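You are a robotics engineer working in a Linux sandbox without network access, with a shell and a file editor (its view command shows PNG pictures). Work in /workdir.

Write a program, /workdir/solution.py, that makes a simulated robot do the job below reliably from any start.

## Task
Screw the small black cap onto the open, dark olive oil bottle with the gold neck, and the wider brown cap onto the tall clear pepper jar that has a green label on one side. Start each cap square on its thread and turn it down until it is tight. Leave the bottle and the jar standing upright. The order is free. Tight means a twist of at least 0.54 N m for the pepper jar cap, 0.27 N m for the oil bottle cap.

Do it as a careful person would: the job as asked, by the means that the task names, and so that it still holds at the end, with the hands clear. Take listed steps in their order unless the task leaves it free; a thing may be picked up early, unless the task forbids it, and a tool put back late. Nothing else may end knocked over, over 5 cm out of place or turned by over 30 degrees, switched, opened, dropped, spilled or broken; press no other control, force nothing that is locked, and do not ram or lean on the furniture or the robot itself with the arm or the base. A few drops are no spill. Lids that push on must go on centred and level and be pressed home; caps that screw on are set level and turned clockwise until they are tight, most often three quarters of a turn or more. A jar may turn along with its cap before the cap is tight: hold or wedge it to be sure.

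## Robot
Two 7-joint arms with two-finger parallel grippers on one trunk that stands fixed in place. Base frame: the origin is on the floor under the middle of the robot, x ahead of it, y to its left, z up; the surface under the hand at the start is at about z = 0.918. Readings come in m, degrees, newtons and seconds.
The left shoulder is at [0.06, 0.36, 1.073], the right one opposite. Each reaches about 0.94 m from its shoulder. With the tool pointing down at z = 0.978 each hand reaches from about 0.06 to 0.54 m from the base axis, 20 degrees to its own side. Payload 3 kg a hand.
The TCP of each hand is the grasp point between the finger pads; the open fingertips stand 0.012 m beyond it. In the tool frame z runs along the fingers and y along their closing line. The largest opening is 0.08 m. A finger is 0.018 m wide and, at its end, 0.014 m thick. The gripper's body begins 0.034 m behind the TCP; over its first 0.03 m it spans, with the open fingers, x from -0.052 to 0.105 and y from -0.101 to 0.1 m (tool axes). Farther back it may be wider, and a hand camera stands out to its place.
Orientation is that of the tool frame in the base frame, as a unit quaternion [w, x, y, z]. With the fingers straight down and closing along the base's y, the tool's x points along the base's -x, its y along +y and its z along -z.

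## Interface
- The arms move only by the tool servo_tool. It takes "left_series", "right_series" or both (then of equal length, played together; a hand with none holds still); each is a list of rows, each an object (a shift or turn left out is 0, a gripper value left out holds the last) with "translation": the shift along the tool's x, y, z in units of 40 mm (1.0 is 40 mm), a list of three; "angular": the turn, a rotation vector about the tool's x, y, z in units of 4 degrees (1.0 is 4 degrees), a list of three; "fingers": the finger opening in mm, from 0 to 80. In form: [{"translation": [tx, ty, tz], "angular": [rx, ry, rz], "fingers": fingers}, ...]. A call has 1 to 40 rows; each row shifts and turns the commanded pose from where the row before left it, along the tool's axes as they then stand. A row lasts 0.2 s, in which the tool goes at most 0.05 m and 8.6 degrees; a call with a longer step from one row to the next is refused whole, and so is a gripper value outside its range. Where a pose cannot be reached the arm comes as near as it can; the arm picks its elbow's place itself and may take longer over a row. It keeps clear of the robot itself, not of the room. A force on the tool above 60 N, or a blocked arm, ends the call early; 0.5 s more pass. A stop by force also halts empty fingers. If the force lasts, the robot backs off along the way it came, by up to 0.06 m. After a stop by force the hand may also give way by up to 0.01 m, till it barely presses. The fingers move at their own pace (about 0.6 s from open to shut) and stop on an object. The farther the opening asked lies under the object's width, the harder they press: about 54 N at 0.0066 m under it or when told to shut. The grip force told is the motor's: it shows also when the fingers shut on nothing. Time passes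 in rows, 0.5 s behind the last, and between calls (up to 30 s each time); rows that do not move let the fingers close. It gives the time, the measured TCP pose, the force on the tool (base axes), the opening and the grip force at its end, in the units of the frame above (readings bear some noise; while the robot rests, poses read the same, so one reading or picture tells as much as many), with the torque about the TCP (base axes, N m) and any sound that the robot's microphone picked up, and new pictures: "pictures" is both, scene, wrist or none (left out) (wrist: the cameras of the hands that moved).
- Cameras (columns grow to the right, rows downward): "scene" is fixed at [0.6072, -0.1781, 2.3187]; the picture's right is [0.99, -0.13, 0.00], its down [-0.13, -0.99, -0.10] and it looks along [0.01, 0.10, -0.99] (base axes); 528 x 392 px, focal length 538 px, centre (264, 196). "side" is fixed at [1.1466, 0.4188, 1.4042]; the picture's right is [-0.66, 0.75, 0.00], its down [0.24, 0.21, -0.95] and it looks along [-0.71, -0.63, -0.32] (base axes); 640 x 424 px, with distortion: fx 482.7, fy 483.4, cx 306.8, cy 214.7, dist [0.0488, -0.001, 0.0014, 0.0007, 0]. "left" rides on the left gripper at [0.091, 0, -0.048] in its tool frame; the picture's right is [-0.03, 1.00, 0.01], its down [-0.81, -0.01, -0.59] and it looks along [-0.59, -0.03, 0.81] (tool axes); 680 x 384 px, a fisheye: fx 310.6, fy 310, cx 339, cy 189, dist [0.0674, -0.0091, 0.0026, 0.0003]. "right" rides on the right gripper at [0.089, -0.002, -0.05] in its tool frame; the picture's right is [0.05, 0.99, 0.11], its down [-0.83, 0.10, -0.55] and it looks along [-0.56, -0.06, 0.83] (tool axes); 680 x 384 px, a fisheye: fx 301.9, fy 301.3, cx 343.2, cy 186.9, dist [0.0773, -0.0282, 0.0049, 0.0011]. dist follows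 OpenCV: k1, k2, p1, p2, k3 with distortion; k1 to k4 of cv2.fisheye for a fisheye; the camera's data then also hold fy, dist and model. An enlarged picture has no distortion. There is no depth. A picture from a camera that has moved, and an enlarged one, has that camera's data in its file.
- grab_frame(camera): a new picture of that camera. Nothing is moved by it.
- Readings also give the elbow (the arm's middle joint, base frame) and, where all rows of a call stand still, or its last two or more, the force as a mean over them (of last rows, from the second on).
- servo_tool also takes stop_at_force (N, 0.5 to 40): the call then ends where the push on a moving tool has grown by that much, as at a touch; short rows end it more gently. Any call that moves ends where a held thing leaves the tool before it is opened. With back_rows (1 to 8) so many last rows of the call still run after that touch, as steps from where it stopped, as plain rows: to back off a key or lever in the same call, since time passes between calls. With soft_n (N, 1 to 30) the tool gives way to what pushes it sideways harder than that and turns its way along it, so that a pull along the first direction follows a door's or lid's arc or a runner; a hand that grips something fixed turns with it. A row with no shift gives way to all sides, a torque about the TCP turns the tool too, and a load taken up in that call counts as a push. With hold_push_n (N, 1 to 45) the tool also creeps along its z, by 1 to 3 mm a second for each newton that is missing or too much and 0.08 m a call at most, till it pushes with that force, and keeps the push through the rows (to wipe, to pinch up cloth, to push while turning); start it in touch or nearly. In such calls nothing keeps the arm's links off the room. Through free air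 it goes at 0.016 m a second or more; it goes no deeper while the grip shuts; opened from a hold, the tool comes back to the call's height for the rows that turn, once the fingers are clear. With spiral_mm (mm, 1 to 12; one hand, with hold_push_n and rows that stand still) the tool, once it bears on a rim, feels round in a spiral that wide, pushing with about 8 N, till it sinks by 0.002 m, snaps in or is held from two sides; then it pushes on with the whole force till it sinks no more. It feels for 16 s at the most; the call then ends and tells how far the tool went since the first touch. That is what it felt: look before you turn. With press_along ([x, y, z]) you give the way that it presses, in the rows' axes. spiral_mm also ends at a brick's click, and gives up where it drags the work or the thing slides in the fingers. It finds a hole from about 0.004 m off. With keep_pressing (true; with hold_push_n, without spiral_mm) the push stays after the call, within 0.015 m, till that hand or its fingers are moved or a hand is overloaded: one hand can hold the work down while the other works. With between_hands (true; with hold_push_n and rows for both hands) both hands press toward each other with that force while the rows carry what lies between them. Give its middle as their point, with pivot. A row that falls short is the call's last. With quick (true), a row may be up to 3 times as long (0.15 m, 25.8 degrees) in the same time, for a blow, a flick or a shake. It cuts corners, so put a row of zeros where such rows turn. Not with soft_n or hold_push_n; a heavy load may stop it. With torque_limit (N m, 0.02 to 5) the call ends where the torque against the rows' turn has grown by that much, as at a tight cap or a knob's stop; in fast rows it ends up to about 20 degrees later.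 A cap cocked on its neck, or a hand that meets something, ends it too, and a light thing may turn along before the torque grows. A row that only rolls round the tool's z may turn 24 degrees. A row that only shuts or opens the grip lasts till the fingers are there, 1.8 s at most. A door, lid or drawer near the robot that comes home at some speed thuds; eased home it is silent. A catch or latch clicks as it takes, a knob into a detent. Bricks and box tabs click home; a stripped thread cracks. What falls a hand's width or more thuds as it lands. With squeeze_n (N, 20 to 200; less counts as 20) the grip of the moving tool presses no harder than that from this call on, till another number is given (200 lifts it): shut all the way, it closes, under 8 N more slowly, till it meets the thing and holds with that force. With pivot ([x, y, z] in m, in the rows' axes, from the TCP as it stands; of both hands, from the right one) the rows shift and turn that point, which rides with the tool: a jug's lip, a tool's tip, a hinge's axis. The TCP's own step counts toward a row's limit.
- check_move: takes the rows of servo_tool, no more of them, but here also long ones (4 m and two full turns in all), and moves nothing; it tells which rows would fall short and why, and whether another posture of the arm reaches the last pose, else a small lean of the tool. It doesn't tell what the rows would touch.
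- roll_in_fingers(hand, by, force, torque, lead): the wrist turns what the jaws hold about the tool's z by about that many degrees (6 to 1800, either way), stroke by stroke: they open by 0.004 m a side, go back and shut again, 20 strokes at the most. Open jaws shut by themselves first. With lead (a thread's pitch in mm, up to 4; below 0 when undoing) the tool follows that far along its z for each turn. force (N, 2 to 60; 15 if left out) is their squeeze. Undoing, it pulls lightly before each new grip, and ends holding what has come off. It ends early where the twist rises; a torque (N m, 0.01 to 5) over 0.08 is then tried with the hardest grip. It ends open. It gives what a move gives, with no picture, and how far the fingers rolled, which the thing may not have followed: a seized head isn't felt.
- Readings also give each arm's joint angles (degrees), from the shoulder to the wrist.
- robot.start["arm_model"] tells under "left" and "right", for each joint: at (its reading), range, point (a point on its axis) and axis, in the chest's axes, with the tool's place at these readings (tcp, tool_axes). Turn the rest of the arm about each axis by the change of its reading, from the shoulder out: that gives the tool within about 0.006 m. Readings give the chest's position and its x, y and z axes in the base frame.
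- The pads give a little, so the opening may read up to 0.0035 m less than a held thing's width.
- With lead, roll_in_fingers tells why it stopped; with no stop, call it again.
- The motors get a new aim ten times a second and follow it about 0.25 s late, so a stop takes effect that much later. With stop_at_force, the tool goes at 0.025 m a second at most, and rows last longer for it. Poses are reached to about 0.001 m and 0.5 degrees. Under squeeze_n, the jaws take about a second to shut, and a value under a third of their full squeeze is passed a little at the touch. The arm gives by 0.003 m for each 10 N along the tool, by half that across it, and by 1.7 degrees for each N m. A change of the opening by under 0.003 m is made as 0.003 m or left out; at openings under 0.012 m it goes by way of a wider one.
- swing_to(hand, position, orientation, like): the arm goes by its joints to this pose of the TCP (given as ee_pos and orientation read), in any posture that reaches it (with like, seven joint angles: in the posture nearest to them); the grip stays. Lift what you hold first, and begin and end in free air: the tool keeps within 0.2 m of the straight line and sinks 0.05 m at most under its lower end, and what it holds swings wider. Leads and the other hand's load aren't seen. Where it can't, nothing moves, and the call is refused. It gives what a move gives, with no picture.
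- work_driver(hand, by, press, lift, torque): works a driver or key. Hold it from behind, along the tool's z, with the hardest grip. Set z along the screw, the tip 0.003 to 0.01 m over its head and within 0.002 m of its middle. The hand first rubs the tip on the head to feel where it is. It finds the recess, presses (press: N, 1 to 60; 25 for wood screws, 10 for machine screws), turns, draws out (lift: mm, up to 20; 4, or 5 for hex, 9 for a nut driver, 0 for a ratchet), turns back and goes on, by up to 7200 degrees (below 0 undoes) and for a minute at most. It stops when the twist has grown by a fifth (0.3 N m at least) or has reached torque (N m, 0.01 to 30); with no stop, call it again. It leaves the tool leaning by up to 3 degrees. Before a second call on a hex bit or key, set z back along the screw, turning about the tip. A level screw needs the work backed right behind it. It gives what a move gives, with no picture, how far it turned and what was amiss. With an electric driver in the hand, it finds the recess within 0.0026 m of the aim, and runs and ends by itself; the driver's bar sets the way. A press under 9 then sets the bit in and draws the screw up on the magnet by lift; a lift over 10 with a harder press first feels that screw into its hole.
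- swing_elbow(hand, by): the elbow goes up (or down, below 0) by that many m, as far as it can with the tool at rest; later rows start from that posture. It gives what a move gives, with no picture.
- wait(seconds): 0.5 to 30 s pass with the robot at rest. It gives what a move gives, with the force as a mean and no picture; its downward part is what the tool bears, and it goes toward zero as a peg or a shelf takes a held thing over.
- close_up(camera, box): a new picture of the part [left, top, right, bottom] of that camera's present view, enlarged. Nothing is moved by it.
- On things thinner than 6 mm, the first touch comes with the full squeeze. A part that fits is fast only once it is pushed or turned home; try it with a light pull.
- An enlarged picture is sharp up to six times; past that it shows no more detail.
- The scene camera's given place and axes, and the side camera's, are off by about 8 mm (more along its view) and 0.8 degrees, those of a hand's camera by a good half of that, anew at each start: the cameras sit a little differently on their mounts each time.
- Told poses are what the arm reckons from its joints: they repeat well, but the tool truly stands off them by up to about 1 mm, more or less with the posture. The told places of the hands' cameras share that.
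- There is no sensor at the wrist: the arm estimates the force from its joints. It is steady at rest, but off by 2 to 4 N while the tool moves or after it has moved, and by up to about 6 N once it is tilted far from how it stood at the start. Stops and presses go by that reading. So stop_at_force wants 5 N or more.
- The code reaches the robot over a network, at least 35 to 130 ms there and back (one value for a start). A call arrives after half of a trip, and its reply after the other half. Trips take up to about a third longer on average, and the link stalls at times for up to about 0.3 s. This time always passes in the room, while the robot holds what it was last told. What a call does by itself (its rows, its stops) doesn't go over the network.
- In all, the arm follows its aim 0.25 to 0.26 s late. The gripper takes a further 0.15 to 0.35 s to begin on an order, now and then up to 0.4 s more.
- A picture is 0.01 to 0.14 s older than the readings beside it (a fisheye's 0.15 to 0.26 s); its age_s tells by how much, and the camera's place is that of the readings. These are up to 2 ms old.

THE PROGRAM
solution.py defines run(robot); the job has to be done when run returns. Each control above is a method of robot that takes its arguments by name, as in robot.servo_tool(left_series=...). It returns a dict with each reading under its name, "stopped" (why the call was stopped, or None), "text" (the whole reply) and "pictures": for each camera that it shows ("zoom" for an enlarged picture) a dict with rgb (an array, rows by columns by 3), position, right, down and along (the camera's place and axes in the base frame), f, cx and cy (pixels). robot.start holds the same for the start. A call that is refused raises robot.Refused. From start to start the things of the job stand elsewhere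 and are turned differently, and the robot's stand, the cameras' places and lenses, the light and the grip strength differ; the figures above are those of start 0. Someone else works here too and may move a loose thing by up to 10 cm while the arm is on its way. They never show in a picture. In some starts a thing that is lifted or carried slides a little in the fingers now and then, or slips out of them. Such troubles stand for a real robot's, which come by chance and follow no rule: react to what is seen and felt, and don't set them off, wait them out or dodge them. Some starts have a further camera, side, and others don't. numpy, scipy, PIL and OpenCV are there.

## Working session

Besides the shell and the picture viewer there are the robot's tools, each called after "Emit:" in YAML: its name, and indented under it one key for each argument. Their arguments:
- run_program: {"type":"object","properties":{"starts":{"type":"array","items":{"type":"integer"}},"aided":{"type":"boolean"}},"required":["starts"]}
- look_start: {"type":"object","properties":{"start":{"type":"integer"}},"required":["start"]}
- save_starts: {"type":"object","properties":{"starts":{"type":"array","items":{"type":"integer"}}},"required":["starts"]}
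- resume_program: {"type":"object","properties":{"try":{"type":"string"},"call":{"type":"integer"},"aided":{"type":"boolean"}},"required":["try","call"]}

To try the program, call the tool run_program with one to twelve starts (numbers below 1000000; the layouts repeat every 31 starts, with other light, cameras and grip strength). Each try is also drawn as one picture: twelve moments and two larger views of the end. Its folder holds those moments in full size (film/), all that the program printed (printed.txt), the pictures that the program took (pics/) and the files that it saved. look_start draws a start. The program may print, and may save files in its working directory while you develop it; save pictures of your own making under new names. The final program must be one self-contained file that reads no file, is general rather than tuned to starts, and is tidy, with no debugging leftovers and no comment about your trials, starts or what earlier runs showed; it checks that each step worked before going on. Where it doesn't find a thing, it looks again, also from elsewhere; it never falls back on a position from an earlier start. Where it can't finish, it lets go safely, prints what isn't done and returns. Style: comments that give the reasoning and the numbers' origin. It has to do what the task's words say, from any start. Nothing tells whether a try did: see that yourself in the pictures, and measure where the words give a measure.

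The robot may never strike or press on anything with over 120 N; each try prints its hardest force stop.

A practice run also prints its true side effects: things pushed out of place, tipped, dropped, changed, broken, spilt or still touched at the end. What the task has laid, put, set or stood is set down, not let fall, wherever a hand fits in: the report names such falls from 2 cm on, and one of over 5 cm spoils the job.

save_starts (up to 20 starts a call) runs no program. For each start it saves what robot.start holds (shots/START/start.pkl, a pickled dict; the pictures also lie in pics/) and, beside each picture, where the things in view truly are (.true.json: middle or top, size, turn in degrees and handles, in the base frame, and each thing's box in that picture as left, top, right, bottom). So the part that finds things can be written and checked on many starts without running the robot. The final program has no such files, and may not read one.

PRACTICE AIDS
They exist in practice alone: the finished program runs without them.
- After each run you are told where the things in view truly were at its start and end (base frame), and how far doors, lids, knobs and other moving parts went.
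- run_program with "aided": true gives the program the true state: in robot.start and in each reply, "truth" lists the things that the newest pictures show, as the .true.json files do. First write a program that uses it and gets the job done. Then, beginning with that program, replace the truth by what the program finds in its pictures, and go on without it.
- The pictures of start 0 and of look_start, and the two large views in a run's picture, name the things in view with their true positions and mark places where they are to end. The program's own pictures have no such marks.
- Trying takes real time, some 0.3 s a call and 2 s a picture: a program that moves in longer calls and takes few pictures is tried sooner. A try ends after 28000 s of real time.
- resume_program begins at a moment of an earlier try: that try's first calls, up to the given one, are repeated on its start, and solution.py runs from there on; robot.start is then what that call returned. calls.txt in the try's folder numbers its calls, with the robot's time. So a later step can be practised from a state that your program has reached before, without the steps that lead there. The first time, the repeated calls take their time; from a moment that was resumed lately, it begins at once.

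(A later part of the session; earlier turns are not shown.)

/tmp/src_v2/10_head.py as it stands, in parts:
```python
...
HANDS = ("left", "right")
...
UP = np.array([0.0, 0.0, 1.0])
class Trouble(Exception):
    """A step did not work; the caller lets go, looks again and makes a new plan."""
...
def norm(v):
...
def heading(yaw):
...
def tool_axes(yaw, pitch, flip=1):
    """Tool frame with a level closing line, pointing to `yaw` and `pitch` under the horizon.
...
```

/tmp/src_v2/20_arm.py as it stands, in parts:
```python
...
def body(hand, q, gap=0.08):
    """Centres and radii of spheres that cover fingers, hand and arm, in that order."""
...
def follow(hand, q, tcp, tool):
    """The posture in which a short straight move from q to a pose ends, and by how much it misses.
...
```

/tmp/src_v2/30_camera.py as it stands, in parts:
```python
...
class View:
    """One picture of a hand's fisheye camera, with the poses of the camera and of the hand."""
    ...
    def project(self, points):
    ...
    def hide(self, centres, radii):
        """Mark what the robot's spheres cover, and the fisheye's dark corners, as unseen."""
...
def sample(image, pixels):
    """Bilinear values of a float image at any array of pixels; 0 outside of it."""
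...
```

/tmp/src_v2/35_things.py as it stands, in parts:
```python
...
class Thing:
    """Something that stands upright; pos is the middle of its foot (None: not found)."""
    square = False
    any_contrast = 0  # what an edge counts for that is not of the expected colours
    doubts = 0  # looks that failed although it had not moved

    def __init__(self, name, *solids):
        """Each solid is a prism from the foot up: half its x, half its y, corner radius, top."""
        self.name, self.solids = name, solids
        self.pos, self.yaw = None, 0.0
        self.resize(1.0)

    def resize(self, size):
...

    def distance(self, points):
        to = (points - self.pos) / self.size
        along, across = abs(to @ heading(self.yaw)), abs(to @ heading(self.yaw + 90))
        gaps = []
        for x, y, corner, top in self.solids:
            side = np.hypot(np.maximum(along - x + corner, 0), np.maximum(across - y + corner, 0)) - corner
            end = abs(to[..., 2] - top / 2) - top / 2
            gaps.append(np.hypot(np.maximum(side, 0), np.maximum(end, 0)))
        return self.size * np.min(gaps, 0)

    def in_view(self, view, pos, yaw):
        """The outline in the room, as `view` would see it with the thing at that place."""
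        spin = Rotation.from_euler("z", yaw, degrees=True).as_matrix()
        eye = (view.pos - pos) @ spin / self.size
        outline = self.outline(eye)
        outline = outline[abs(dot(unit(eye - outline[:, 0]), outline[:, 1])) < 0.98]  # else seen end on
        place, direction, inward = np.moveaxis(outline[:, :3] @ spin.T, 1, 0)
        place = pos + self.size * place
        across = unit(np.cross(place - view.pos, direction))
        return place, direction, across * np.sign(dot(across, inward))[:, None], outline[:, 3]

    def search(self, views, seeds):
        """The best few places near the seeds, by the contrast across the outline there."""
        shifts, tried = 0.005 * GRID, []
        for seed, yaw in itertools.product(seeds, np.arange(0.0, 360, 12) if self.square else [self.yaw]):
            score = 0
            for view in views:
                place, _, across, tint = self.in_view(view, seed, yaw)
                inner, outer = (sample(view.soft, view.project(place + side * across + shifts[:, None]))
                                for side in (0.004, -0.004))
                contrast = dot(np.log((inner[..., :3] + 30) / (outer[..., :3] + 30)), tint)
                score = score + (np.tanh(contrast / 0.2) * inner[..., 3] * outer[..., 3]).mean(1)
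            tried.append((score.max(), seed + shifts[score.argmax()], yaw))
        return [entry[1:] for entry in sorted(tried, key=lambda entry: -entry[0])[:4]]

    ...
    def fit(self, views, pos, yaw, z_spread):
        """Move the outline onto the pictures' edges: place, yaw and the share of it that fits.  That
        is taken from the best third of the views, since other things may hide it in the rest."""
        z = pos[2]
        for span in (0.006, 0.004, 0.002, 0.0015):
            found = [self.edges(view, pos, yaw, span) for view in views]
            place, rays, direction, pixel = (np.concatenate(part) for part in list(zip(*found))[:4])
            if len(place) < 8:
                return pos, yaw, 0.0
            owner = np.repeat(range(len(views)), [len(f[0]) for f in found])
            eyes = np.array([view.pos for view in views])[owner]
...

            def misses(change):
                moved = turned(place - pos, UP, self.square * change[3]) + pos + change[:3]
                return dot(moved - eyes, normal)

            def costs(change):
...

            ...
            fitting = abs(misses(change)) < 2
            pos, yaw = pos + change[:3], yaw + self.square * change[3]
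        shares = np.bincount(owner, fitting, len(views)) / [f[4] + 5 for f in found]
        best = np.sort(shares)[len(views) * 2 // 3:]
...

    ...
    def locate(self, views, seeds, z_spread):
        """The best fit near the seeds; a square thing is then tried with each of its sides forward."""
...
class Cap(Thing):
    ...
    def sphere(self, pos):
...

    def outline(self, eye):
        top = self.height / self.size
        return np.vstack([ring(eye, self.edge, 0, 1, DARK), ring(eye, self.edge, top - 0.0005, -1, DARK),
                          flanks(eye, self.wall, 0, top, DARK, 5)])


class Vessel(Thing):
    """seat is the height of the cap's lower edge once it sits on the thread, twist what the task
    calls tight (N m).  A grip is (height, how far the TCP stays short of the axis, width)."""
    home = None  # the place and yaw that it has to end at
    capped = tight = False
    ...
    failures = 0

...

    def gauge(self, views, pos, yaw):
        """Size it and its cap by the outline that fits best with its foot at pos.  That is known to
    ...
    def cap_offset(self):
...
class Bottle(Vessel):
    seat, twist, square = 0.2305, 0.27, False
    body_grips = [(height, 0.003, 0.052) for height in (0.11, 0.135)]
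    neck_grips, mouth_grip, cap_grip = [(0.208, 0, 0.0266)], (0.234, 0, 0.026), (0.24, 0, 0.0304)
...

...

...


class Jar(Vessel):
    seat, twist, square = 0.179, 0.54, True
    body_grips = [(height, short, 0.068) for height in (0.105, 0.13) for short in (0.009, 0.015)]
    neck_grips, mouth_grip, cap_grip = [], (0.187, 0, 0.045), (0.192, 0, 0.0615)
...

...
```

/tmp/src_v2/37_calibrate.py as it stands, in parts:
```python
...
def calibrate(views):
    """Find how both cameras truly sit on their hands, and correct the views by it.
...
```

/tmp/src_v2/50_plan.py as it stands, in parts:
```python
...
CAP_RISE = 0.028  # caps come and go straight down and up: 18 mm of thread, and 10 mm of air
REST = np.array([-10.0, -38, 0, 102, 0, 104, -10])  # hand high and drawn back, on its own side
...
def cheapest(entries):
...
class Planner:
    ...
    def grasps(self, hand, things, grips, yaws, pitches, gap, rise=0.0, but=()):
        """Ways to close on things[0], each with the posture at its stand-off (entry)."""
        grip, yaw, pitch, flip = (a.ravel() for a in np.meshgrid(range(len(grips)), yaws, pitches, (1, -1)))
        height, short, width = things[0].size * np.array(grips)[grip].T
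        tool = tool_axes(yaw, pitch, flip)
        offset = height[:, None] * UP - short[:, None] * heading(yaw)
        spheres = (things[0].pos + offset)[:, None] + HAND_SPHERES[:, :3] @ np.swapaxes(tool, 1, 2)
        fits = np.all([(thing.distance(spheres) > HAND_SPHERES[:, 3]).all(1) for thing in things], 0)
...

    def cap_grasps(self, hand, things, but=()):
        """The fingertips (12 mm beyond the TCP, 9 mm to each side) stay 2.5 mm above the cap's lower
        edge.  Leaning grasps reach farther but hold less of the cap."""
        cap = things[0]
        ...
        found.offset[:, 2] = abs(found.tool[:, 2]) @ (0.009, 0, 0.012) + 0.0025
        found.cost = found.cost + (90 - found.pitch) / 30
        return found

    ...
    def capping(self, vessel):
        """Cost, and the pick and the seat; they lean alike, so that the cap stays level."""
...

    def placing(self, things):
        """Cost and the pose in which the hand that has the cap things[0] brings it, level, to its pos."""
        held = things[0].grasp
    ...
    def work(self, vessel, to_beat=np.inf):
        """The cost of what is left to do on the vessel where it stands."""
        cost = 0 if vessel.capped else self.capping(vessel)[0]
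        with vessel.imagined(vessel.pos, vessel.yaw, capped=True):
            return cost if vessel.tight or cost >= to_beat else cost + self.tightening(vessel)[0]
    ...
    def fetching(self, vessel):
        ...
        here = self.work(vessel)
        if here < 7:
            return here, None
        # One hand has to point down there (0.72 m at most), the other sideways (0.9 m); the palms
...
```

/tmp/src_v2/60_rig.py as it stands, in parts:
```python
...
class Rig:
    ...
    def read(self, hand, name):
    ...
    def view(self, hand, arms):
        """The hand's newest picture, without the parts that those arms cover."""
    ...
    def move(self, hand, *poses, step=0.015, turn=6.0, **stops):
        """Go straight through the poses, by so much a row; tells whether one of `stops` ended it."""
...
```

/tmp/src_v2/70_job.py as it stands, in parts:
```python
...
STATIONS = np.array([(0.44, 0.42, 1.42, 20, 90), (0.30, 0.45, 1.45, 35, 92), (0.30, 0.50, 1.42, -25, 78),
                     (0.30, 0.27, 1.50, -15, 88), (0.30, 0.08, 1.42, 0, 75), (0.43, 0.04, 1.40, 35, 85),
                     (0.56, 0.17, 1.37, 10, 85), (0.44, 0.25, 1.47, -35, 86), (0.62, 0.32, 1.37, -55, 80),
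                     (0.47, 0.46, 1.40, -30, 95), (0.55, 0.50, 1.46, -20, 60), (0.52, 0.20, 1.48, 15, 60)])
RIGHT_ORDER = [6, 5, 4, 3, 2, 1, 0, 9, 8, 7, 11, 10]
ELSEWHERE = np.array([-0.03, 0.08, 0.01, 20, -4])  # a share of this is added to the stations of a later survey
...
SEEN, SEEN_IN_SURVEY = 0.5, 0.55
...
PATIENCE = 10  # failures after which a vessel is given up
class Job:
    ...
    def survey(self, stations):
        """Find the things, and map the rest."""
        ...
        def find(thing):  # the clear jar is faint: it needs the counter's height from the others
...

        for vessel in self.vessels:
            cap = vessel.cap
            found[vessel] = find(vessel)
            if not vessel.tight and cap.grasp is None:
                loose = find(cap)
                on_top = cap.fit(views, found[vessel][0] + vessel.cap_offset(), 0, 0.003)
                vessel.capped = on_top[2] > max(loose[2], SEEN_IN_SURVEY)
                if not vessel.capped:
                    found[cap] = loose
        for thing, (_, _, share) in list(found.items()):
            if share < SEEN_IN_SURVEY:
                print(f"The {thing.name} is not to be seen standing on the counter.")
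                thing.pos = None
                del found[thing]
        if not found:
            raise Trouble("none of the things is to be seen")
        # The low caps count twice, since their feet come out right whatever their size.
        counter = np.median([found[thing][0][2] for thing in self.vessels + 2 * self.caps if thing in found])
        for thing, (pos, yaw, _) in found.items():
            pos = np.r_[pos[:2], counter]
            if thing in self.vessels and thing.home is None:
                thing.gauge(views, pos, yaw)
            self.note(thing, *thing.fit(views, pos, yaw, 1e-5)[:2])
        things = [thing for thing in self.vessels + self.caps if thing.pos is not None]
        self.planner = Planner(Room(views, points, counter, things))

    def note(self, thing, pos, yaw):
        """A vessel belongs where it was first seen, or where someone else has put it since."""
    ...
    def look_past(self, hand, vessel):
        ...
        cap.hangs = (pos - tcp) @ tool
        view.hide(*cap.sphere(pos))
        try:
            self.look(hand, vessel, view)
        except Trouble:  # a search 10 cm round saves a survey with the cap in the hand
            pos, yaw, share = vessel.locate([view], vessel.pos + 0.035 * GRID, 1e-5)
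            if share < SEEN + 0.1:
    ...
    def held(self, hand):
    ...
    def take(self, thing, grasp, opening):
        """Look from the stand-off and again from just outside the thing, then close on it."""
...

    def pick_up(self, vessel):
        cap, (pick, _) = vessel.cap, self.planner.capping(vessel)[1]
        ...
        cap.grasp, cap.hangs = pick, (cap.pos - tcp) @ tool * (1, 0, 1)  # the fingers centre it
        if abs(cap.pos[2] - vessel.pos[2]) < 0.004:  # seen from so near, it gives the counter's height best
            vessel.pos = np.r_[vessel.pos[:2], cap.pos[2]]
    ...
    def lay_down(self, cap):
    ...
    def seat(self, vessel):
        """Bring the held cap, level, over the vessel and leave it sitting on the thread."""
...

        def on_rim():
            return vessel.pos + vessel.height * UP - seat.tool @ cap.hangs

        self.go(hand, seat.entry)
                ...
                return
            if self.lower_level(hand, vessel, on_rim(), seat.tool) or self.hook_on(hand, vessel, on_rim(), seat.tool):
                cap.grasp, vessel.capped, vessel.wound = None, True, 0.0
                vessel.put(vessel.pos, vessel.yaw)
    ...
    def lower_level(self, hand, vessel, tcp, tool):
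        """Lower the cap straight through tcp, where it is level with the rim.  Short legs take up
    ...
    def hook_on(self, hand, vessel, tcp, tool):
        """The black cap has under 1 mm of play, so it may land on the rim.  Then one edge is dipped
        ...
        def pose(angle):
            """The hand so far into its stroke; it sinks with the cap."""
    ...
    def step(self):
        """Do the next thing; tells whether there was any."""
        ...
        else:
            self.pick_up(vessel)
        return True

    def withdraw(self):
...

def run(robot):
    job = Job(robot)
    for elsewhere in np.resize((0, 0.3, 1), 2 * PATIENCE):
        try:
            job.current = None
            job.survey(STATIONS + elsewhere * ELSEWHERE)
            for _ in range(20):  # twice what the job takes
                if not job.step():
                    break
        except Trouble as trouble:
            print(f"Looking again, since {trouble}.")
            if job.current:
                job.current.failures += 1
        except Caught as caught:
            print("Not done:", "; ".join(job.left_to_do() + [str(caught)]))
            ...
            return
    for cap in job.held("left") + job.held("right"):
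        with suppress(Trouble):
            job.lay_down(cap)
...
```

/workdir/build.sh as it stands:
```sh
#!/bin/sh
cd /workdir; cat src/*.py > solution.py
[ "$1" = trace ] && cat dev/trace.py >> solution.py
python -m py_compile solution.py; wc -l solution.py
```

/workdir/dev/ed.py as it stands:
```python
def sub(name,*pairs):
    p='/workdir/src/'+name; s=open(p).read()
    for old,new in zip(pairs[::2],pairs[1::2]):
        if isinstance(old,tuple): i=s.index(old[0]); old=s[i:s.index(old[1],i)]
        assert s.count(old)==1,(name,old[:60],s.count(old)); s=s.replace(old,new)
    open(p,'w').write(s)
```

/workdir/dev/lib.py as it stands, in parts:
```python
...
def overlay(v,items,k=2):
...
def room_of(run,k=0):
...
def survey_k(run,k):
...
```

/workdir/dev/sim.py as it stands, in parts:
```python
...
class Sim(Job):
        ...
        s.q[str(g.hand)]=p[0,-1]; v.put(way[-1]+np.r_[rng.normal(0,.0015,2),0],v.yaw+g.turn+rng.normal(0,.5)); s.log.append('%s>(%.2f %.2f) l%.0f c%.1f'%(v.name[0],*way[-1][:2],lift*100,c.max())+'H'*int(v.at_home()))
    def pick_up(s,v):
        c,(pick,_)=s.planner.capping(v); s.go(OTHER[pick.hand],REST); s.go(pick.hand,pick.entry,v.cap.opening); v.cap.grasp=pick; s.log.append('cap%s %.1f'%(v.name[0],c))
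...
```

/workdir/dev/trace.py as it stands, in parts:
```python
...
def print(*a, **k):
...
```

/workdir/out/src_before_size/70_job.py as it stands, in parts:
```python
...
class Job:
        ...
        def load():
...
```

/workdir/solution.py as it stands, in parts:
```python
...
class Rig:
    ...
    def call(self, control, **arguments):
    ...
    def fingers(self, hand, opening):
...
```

```bash
cd /workdir && cat > /tmp/e.py <<'EOF'
exec(open('/workdir/dev/ed.py').read())
sub('35_things.py',
'''    """Something that stands upright; pos is the middle of its foot (None: not found)."""
    square = False
''','''    """pos is the middle of its foot (None: not found); its axis leans by tilt toward its yaw."""
    square = False
    tilt = 0
''',
'''    def distance(self, points):
        to = (points - self.pos) / self.size
        along, across = abs(to @ heading(self.yaw)), abs(to @ heading(self.yaw + 90))
        gaps = []
        for x, y, corner, top in self.solids:
            side = np.hypot(np.maximum(along - x + corner, 0), np.maximum(across - y + corner, 0)) - corner
''','''    def axes(self, yaw):
        return Rotation.from_euler("yz", (self.tilt, yaw), degrees=True).as_matrix()

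    def shows_yaw(self):
        return self.square or self.tilt > 0

    def distance(self, points):
        to = (points - self.pos) @ self.axes(self.yaw) / self.size
        gaps = []
        for x, y, corner, top in self.solids:
            side = norm(np.maximum(abs(to[..., :2]) - (x, y) + corner, 0)) - corner
''',
'''        spin = Rotation.from_euler("z", yaw, degrees=True).as_matrix()
''','''        spin = self.axes(yaw)
''',
'''    def search(self, views, seeds):
''','''    def shown(self, view):
        """The share of its outline that is in the picture and not hidden."""
        return sample(view.soft, view.project(self.in_view(view, self.pos, self.yaw)[0]))[:, 3].mean()

    def search(self, views, seeds):
''',
'np.arange(0.0, 360, 12) if self.square else','np.arange(0.0, 360, 12) if self.shows_yaw() else',
'UP, self.square * change[3])','UP, self.shows_yaw() * change[3])',
'yaw + self.square * change[3]\n','yaw + self.shows_yaw() * change[3]\n',
'''    def outline(self, eye):
        top = self.height / self.size
''','''    def locate_askew(self, views, mouth):
        """The best fit if it has fallen onto that mouth; it takes on the tilt of that fit."""
        fits = {}
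        for self.tilt in range(12, 61, 8):
            fits[self.tilt] = self.locate(views, [mouth, mouth - self.height / 2 * UP], 0.01)
        self.tilt = max(fits, key=lambda tilt: fits[tilt][2])
        return fits[self.tilt]

    def outline(self, eye):
        top = self.height / self.size
''')
EOF
python3 /tmp/e.py; ls runs/063_start4662/pics | sed -n '50,75p' | tr '\n' ' '; export OMP_NUM_THREADS=1 OPENBLAS_NUM_THREADS=1; cat > dev/t52.py <<'EOF'
exec(open('/workdir/dev/lib.py').read())
from PIL import Image
import os
R='/workdir/runs/063_start4662/pics/'
def pic(n,h):
    P=json.load(open(R+f'{n}_{h}.json')); P['rgb']=np.array(Image.open(R+f'{n}_{h}.png').convert('RGB')); return P
N=sorted({f.split('_')[0] for f in os.listdir(R)},key=int)
N=[n for n in N[1:] if all(os.path.exists(R+f'{n}_{h}.png') for h in HANDS)]
for k in (1,3,4):
    st=STATIONS+(0,.3,1)[k%3]*ELSEWHERE; tours={"left": st, "right": st[RIGHT_ORDER] * (1, -1, 1, -1, 1)}; V=[]
    for i,n in enumerate(N[12*k:12*k+12]):
        poses={h:(tours[h][i,:3],tool_axes(*tours[h][i,3:])) for h in HANDS}
        for h in HANDS:
            v=View(pic(n,h),h,poses[h])
            for g in HANDS:
                q=REST
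                for _ in range(4): q,_m=follow(g,q,*poses[g])
                v.hide(*body(g,q))
            V.append(v)
    print(calibrate(V)); j=Jar(); c=j.cap; f=j.fit(V,np.array([.734,.198,.914]),143.,1e-5); print(f,'level',c.fit(V,f[0]+j.cap_offset(),0,.003))
    t0=time.time()
    for c.tilt in range(12,61,8): r=c.locate(V,[f[0]+j.height*UP,f[0]+(j.height-.012)*UP],.01); print(c.tilt,r[0]-f[0],'%.0f %.2f'%r[1:])
    print(time.time()-t0)
    if k==1:
        r=c.locate_askew(V,f[0]+j.height*UP); T=[]
        for v in V:
            u=v.project(r[0]).astype(int)
            if 40<u[0]<640 and 40<u[1]<344: T.append(overlay(v,[(c,r[0],r[1],(0,255,0))],4)[4*u[1]-160:4*u[1]+160,4*u[0]-160:4*u[0]+160])
        Image.fromarray(np.vstack([np.hstack(T[i:i+5]) for i in (0,5,10)])).save('/tmp/m.png')
EOF
python3 dev/t52.py
```

```text
020_left.png 020_right.json 020_right.png 022_left.json 022_left.png 022_right.json 022_right.png 032_left.json 032_left.png 036_left.json 036_left.png 053_left.json 053_left.png 053_right.json 053_right.png 055_left.json 055_left.png 055_right.json 055_right.png 056_left.json 056_left.png 056_right.json 056_right.png 058_left.json 058_left.png 058_right.json {'left': array([ 0.0029, -0.0074, -0.0106, -0.0025, -0.0108, -0.0055]), 'right': array([-0.0074, -0.0028, -0.0041, -0.002 ,  0.0035, -0.0024])}
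(array([0.7335, 0.1977, 0.914 ]), np.float64(142.9196824447659), np.float64(0.7333812939247176)) level (array([0.7378, 0.1905, 1.0924]), np.float64(0.0), np.float64(0.4573618197278911))
12 [ 0.0033 -0.006   0.1813] 302 0.58
20 [ 0.0034 -0.0054  0.1841] 289 0.70
28 [ 0.0015 -0.0056  0.186 ] 305 0.78
36 [ 0.0015 -0.0041  0.1867] 299 0.78
44 [ 0.0009 -0.0023  0.1869] 299 0.68
52 [ 0.0002 -0.0009  0.1872] 300 0.61
60 [-0.0019 -0.0013  0.1894] 308 0.52
11.650483846664429
{'left': array([ 0.0031, -0.0074, -0.0098, -0.0027, -0.0121, -0.0053]), 'right': array([-0.0073, -0.0028, -0.0039, -0.002 ,  0.003 , -0.0016])}
(array([0.7338, 0.1975, 0.914 ]), np.float64(142.53780257909546), np.float64(0.7252833048005443)) level (array([0.7382, 0.1898, 1.0933]), np.float64(0.0), np.float64(0.4545368916797488))
12 [ 0.0039 -0.0062  0.1819] 289 0.56
20 [ 0.0022 -0.0068  0.1846] 311 0.64
28 [ 0.0018 -0.0056  0.1861] 302 0.77
36 [ 0.0014 -0.0041  0.1867] 299 0.79
44 [ 0.001  -0.0026  0.1872] 298 0.69
52 [ 0.0011 -0.0011  0.188 ] 294 0.56
60 [-0.0003 -0.0002  0.1889] 299 0.55
11.590250730514526
{'left': array([ 0.0029, -0.0072, -0.01  , -0.0019, -0.0103, -0.0049]), 'right': array([-0.0073, -0.0028, -0.004 , -0.0021,  0.0029, -0.0015])}
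(array([0.7341, 0.198 , 0.914 ]), np.float64(142.7736141106673), np.float64(0.7282152352393083)) level (array([0.739 , 0.1905, 1.0922]), np.float64(0.0), np.float64(0.4503819444444444))
12 [ 0.0039 -0.0066  0.1818] 288 0.59
20 [ 0.0033 -0.0065  0.1845] 288 0.70
28 [ 0.0013 -0.0059  0.1858] 305 0.76
36 [ 0.0013 -0.0043  0.1864] 300 0.79
44 [ 0.0011 -0.0029  0.1867] 298 0.68
52 [-0.0002 -0.0017  0.1872] 303 0.62
60 [-0.001  -0.0011  0.1889] 303 0.51
11.722970008850098
```

View /tmp/m.png

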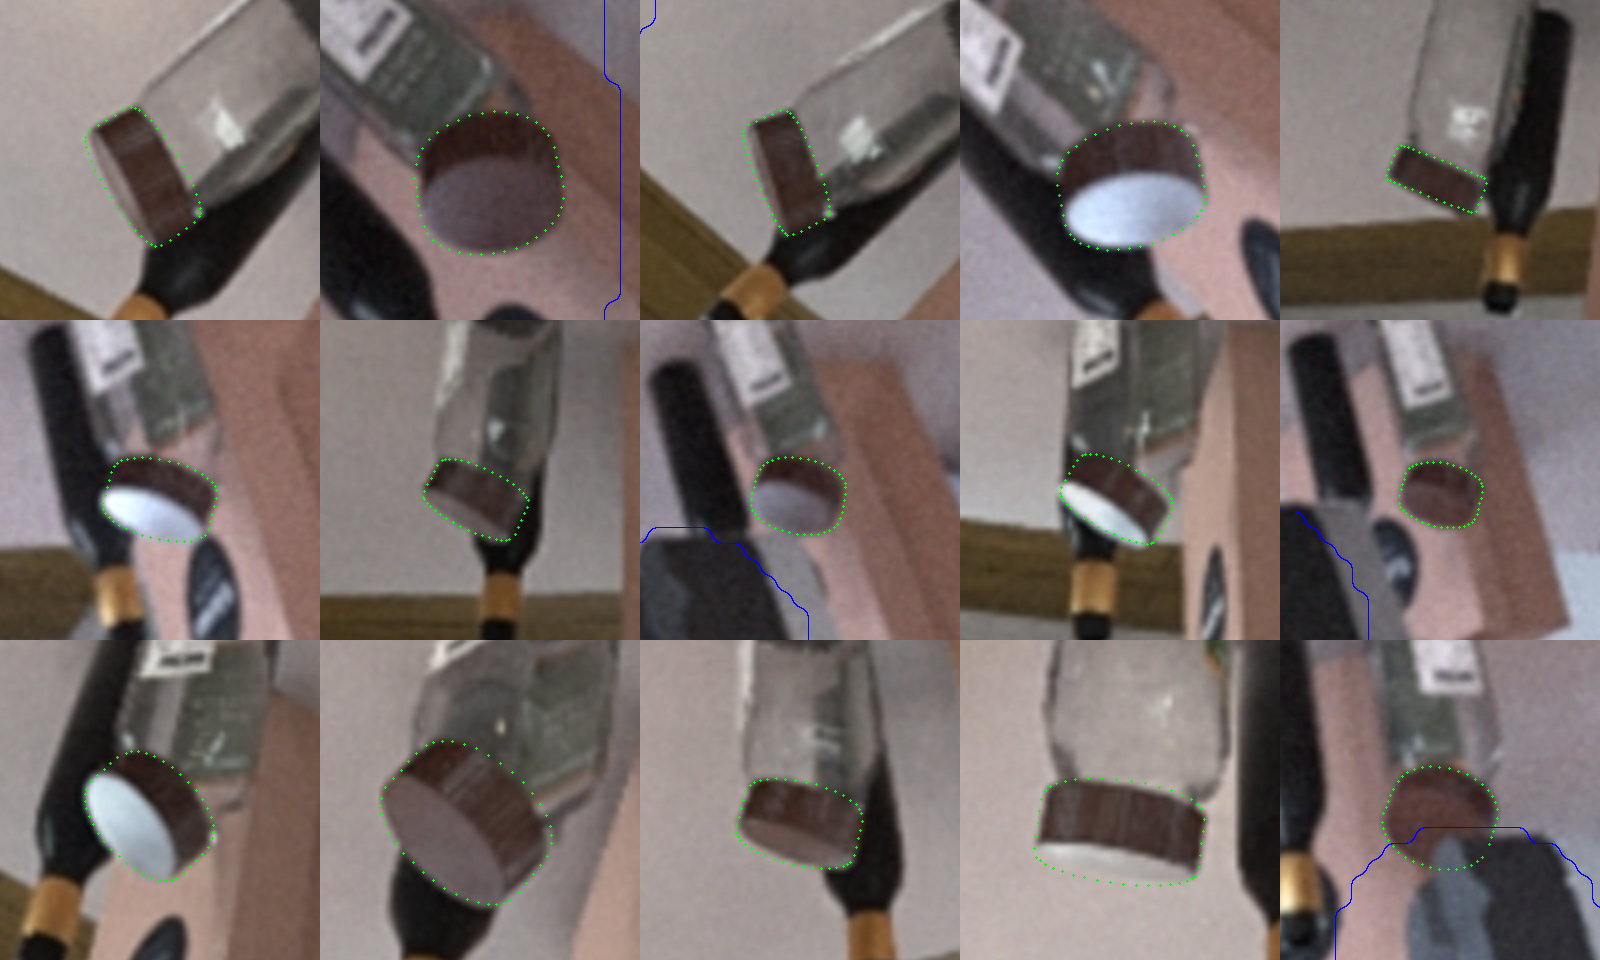

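```bash
cd /workdir && export OMP_NUM_THREADS=1 OPENBLAS_NUM_THREADS=1; cat > dev/t53.py <<'EOF'
exec(open('/workdir/dev/lib.py').read())
for r in sorted(glob.glob('/workdir/runs/'+sys.argv[1]+'_start*')):
    run=r.split('/')[-1]; V=survey_k(run,0); P,T=room_of(run); out=[]
    for v in T[:2]:
        f=v.cap.locate_askew(V,v.pos+v.height*UP); out.append('%.2f@%d z%.0f'%(f[2],v.cap.tilt,1000*(f[0][2]-v.pos[2]-v.height))); v.cap.tilt=0
        out.append('(level %.2f loose %.2f)'%(v.cap.fit(V,v.pos+v.cap_offset(),0,.003)[2],v.cap.fit(V,v.cap.pos,0,.01)[2]))
    print(run,*out,flush=True)
EOF
(python3 dev/t53.py 031 > /tmp/a.txt & python3 dev/t53.py 032 > /tmp/b.txt; wait); cat /tmp/a.txt /tmp/b.txt
```

```text
031_start14 0.74@12 z-16 (level 0.38 loose 0.82) 0.40@52 z-23 (level 0.30 loose 0.82)
031_start17 0.80@12 z-18 (level 0.35 loose 0.82) 0.37@36 z-15 (level 0.30 loose 0.82)
031_start19 0.76@12 z-18 (level 0.31 loose 0.82) 0.34@52 z-19 (level 0.23 loose 0.82)
031_start20 0.75@12 z-17 (level 0.30 loose 0.82) 0.40@44 z-21 (level 0.23 loose 0.82)
031_start21 0.72@12 z-16 (level 0.35 loose 0.82) 0.39@52 z-27 (level 0.28 loose 0.82)
031_start23 0.70@12 z-18 (level 0.32 loose 0.82) 0.31@44 z-15 (level 0.26 loose 0.79)
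031_start24 0.67@12 z-18 (level 0.26 loose 0.82) 0.34@36 z4 (level 0.24 loose 0.81)
031_start26 0.77@12 z-17 (level 0.33 loose 0.82) 0.36@60 z-29 (level 0.21 loose 0.80)
032_start10 0.74@12 z-17 (level 0.38 loose 0.82) 0.30@52 z2 (level 0.31 loose 0.81)
032_start27 0.72@12 z-17 (level 0.28 loose 0.82) 0.34@60 z-26 (level 0.18 loose 0.81)Traceback (most recent call last):
  File "/workdir/dev/t53.py", line 6, in <module>
    out.append('(level %.2f loose %.2f)'%(v.cap.fit(V,v.pos+v.cap_offset(),0,.003)[2],v.cap.fit(V,v.cap.pos,0,.01)[2]))
                                                                                      ~~~~~~~~~^^^^^^^^^^^^^^^^^^^
  File "/workdir/src/35_things.py", line 150, in fit
    z = pos[2]
        ~~~^^^
TypeError: 'NoneType' object is not subscriptable
```

```bash
cd /workdir && export OMP_NUM_THREADS=1 OPENBLAS_NUM_THREADS=1; cat > dev/t54.py <<'EOF'
exec(open('/workdir/dev/lib.py').read())
from PIL import Image
run='031_start17'; V=survey_k(run,0); P,T=room_of(run); b=T[0]; c=b.cap
for z in (.2305,.228,.226): f=c.fit(V,b.pos+z*UP,0,.003); print(f[0]-b.pos,f[2])
f=c.fit(V,b.pos+.2305*UP,0,.003); c2=copy.copy(c); r=c2.locate_askew(V,b.pos+b.height*UP); print(r[0]-b.pos,r[1:]); T=[]
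for v in V:
    u=v.project(r[0]).astype(int)
    if 40<u[0]<640 and 40<u[1]<344: T.append(overlay(v,[(c2,r[0],r[1],(0,255,0)),(c,f[0],0,(255,0,0))],4)[4*u[1]-120:4*u[1]+120,4*u[0]-120:4*u[0]+120])
Image.fromarray(np.vstack([np.hstack(T[i:i+5]) for i in (0,5)])).save('/tmp/m.png')
EOF
python3 dev/t54.py; grep -h "locate black\|>>" runs/032_start29/log.txt | cut -c1-130
```

```text
[ 0.0027 -0.0003  0.2269] 0.34538265306122445
[ 0.0029 -0.0004  0.2267] 0.33937712585034013
[ 0.0029 -0.0006  0.2267] 0.34315051020408166
[-0.0028  0.0002  0.2255] (np.float64(-1.3207051967087295), np.float64(0.795))
 125 locate black cap [0.6068 0.084  0.9156] yaw 0.0 share 0.75 
 298 >> stroke: total 120 twist 0.00 stopped False snug False
 328 >> stroke: total 240 twist 0.00 stopped False snug False
 347 >> stroke: total 270 twist 0.11 stopped True snug False
 361 >> stroke: total 272 twist 0.77 stopped False snug True
 370 >> The black cap is tight on the oil bottle: 0.77 N m after 272 degrees.
 529 >> stroke: total 40 twist 0.12 stopped False snug False
 540 >> stroke: total 80 twist -0.04 stopped False snug False
 552 >> stroke: total 120 twist -0.02 stopped False snug False
 563 >> stroke: total 160 twist -0.02 stopped False snug False
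 578 >> stroke: total 200 twist 0.01 stopped False snug False
 594 >> stroke: total 240 twist 0.05 stopped False snug False
 611 >> stroke: total 269 twist 0.06 stopped True snug False
 623 >> stroke: total 271 twist 0.94 stopped False snug True
 632 >> The brown cap is tight on the pepper jar: 0.94 N m after 271 degrees.
 690 >> calls 236 real 690
```

View /tmp/m.png

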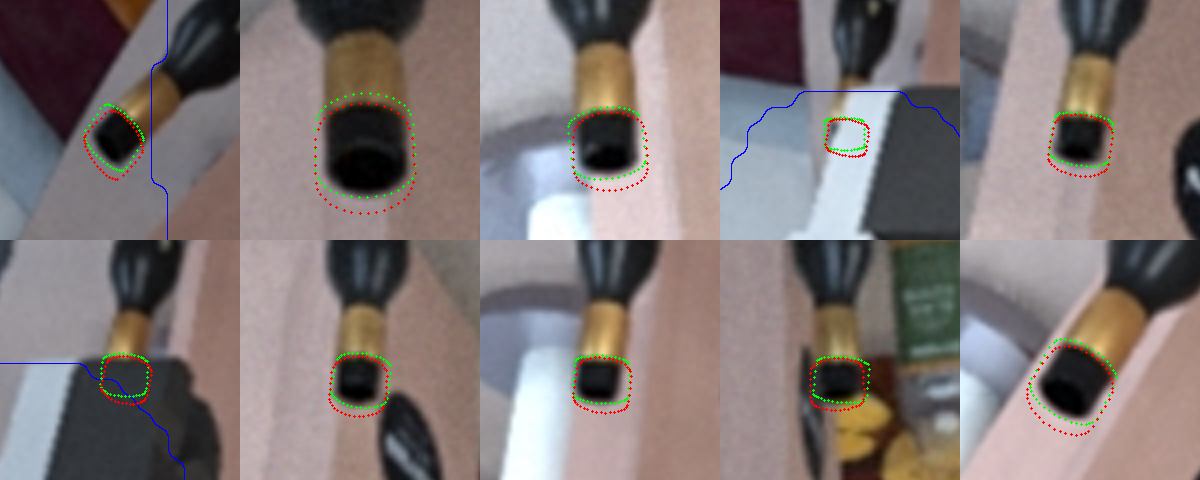

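```bash
cd /workdir && cat > /tmp/e.py <<'EOF'
exec(open('/workdir/dev/ed.py').read())
sub('35_things.py',
'''        for self.tilt in range(12, 61, 8):
''','''        for self.tilt in range(15, 61, 5):
''',
'''    seat, twist, square = 0.2305, 0.27, False
''','''    seat, twist, square, roomy = 0.2305, 0.27, False, False
''',
'''    seat, twist, square = 0.179, 0.54, True
''','''    seat, twist, square, roomy = 0.179, 0.54, True, True
''',
'''    calls tight (N m).  A grip is (height, how far the TCP stays short of the axis, width)."""
''','''    calls tight (N m).  A grip is (height, how far the TCP stays short of the axis, width).  If it is
    roomy, its cap is so much wider than its neck that it can hang askew on it."""
''')
sub('50_plan.py',
'''        """Ways to close on things[0], each with the posture at its stand-off (entry)."""
''','''        """Ways to close on things[0], each with the posture at its stand-off (entry).  Their yaw and
        pitch are those that go with the thing upright."""
''',
'''        tool = tool_axes(yaw, pitch, flip)
        offset = height[:, None] * UP - short[:, None] * heading(yaw)
''','''        lean = Rotation.from_rotvec(np.radians(things[0].tilt) * heading(things[0].yaw + 90)).as_matrix()
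        tool = lean @ tool_axes(yaw, pitch, flip)
        offset = (height[:, None] * UP - short[:, None] * heading(yaw)) @ lean.T
''',
('''        edge.  Leaning grasps reach farther''','''        found.cost = found.cost + (90 - found.pitch) / 30'''),
'''        edge.  Leaning grasps reach farther but hold less of the cap.  One that is askew has to be
        taken across its slope, where both fingers find room."""
        cap = things[0]
        yaws = cap.yaw + np.array([-20, 0, 20, 160, 180, 200]) if cap.tilt else np.arange(0, 360, 15.0)
        found = self.grasps(hand, things, [(0.016, 0, 2 * cap.radius / cap.size)], yaws, (90, 80, 70, 60, 50),
                            cap.opening, CAP_RISE, but)
        axis = cap.axes(cap.yaw)[:, 2]
        found.offset = np.outer(abs(axis @ found.tool) @ (0.009, 0, 0.012) + 0.0025, axis)
''',
'''    def placing(self, things):
''','''    def retrieving(self, vessel):
        """Cost, and the pick that takes the cap off the mouth that it has fallen onto."""
        return cheapest((pick.cost, pick) for hand in HANDS for pick in self.cap_grasps(hand, [vessel.cap, vessel]))

    def placing(self, things):
''',
'''        cost = 0 if vessel.capped else self.capping(vessel)[0]
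''','''        if vessel.cap.tilt:
            return self.retrieving(vessel)[0]
        cost = 0 if vessel.capped else self.capping(vessel)[0]
''')
sub('70_job.py',
('''        for vessel in self.vessels:
            cap = vessel.cap
            found[vessel] = find(vessel)''','''        if not found:'''),
'''        for vessel in self.vessels:
            cap, found[vessel] = vessel.cap, find(vessel)
            if vessel.tight or cap.grasp is not None:
                continue
            cap.tilt, foot = 0, found[vessel][0]
            loose = find(cap)
            missing = loose[2] < SEEN_IN_SURVEY
            if vessel.capped or missing:
                vessel.capped = cap.fit(views, foot + vessel.cap_offset(), 0, 0.003)[2] > max(loose[2], SEEN_IN_SURVEY)
            if not vessel.capped:
                found[cap] = cap.locate_askew(views, foot + vessel.height * UP) if missing and vessel.roomy else loose
        for thing, (_, _, share) in list(found.items()):
            if share < SEEN_IN_SURVEY:
                print(f"The {thing.name} is not to be seen standing on the counter.")
                thing.pos, thing.tilt = None, 0
                del found[thing]
''',
('''        if not found:''','''        things = [thing for thing in self.vessels + self.caps if'''),
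'''        # The low caps count twice, since their feet come out right whatever their size.
        feet = [found[thing][0][2] for thing in self.vessels + 2 * self.caps if thing in found and not thing.tilt]
        if not feet:
            raise Trouble("none of the things is to be seen")
        counter = np.median(feet)
        for thing, (pos, yaw, _) in found.items():
            pos = pos if thing.tilt else np.r_[pos[:2], counter]
            if thing in self.vessels and thing.home is None:
                thing.gauge(views, pos, yaw)
            self.note(thing, *thing.fit(views, pos, yaw, 1e-5)[:2])
''',
'''        view.hide(*cap.sphere(pos))
        try:
''','''        view.hide(*cap.sphere(pos))
        if hand in self.engaged and vessel.shown(view) < 0.4:  # the look from the stand-off has to do
            return True
        try:
''',
('''    def pick_up(self, vessel):''','''        if abs(cap.pos[2] - vessel'''),
'''    def pick_up(self, vessel, pick):
        cap, hand = vessel.cap, self.take(vessel.cap, pick, vessel.cap.opening)
        tcp, tool = self.rig.pose(hand)
        cap.grasp, cap.tilt, cap.hangs = pick, 0, (cap.pos - tcp) @ tool * (1, 0, 1)  # the fingers centre it
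''',
'''        def on_rim():
            return vessel.pos + vessel.height * UP - seat.tool @ cap.hangs
''','''        def on_rim():
            return vessel.pos + vessel.height * UP - seat.tool @ cap.hangs
''',
'''        for _ in range(4):
            self.rig.move(hand, (on_rim()''','''        for farther in (0, 0, 0.002, -0.002):  # the aim is worst along the camera's view
            self.rig.move(hand, (on_rim()''',
'''            if self.lower_level(hand, vessel, on_rim(), seat.tool) or self.hook_on(hand, vessel, on_rim(), seat.tool):
''','''            aim = on_rim() + farther * heading(seat.yaw), seat.tool
            if self.lower_level(hand, vessel, *aim) or self.hook_on(hand, vessel, *aim):
''',
'''        else:
            self.pick_up(vessel)
''','''        elif vessel.cap.tilt:  # laid on the counter, it is level again
            self.pick_up(vessel, self.planner.retrieving(vessel)[1])
            self.lay_down(vessel.cap)
        else:
            self.pick_up(vessel, self.planner.capping(vessel)[1][0])
''',
('''def run(robot):''','''        except Caught'''),
'''def run(robot):
    job, idle = Job(robot), 0  # idle: surveys in a row that showed nothing to get on with
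    for elsewhere in np.resize((0, 0.3, 1), 2 * PATIENCE):
        try:
            job.current, idle = None, idle + 1
            job.survey(STATIONS + elsewhere * ELSEWHERE)
            for _ in range(20):  # twice what the job takes
                if not job.step():
                    break
        except Trouble as trouble:
            print(f"Looking again, since {trouble}.")
            if job.current:
                job.current.failures, idle = job.current.failures + 1, 0
''',
'''            return
    for cap in job.held("left")''','''            return
        if idle > 4:
            break
    for cap in job.held("left")''')
EOF
python3 /tmp/e.py && ./build.sh && grep -n "def choose" -A 10 src/70_job.py
```

```text
1795 solution.py
391:    def choose(self, todo):
392-        """Cost, carry (or None) and vessel of the easiest way to get on."""
393-        costs = {vessel: self.planner.work(vessel) for vessel in todo}
394-        begun = [vessel for vessel in todo if (vessel.capped or vessel in self.away) and costs[vessel] < np.inf]
395-        vessel = min(begun or todo, key=costs.get)
396-        if begun or costs[vessel] < 7:
397-            return costs[vessel], None, vessel
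398-        return cheapest((*self.planner.fetching(vessel), vessel) for vessel in todo)
399-
400-    def make_room(self, vessel, other):
401-        """Carry the other vessel to where it does not keep the hands from this one."""
```

```bash
cd /workdir && cat > /tmp/e.py <<'EOF'
exec(open('/workdir/dev/ed.py').read())
sub('50_plan.py','''        if here < 7:
''','''        if here < 7 or vessel.cap.tilt:
''')
EOF
python3 /tmp/e.py; sed -i 's/def pick_up(s,v):/def pick_up(s,v,_p):/' dev/sim.py; cat > dev/p_drop.py <<'EOF'


# DEV: practice the recovery by letting the brown cap go above the jar once; the bottle is left alone
_init = Job.__init__
def _init2(self, robot): _init(self, robot); self.vessels[0].failures = 99; self.drops = 1
Job.__init__ = _init2
_left = Job.left_to_do
Job.left_to_do = lambda self: [s for s in _left(self) if 'black' not in s]
_ll = Job.lower_level
def _ll2(self, hand, vessel, tcp, tool):
    if self.drops:
        self.drops -= 1; r = np.random.default_rng(); off = heading(r.uniform(0, 360)) * r.uniform(.008, .03) + r.uniform(.03, .06) * UP
        self.rig.move(hand, (tcp + off, tool)); self.rig.fingers(hand, .08); self.rig.call('wait', seconds=2)
        for cam in (hand, 'scene'):
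            self.rig.call('grab_frame', camera=cam); t = _TRUTH.get('pepper jar cap')
            if t: break
        print('drop', (off * 1000).round(), t and (((t['centre'] - vessel.pos) * 1000).round(), t['tilt'])); raise Trouble('practice drop')
    return _ll(self, hand, vessel, tcp, tool)
Job.lower_level = _ll2
EOF
./build.sh trace && cat dev/p_drop.py >> solution.py
```

```text
1873 solution.py
```

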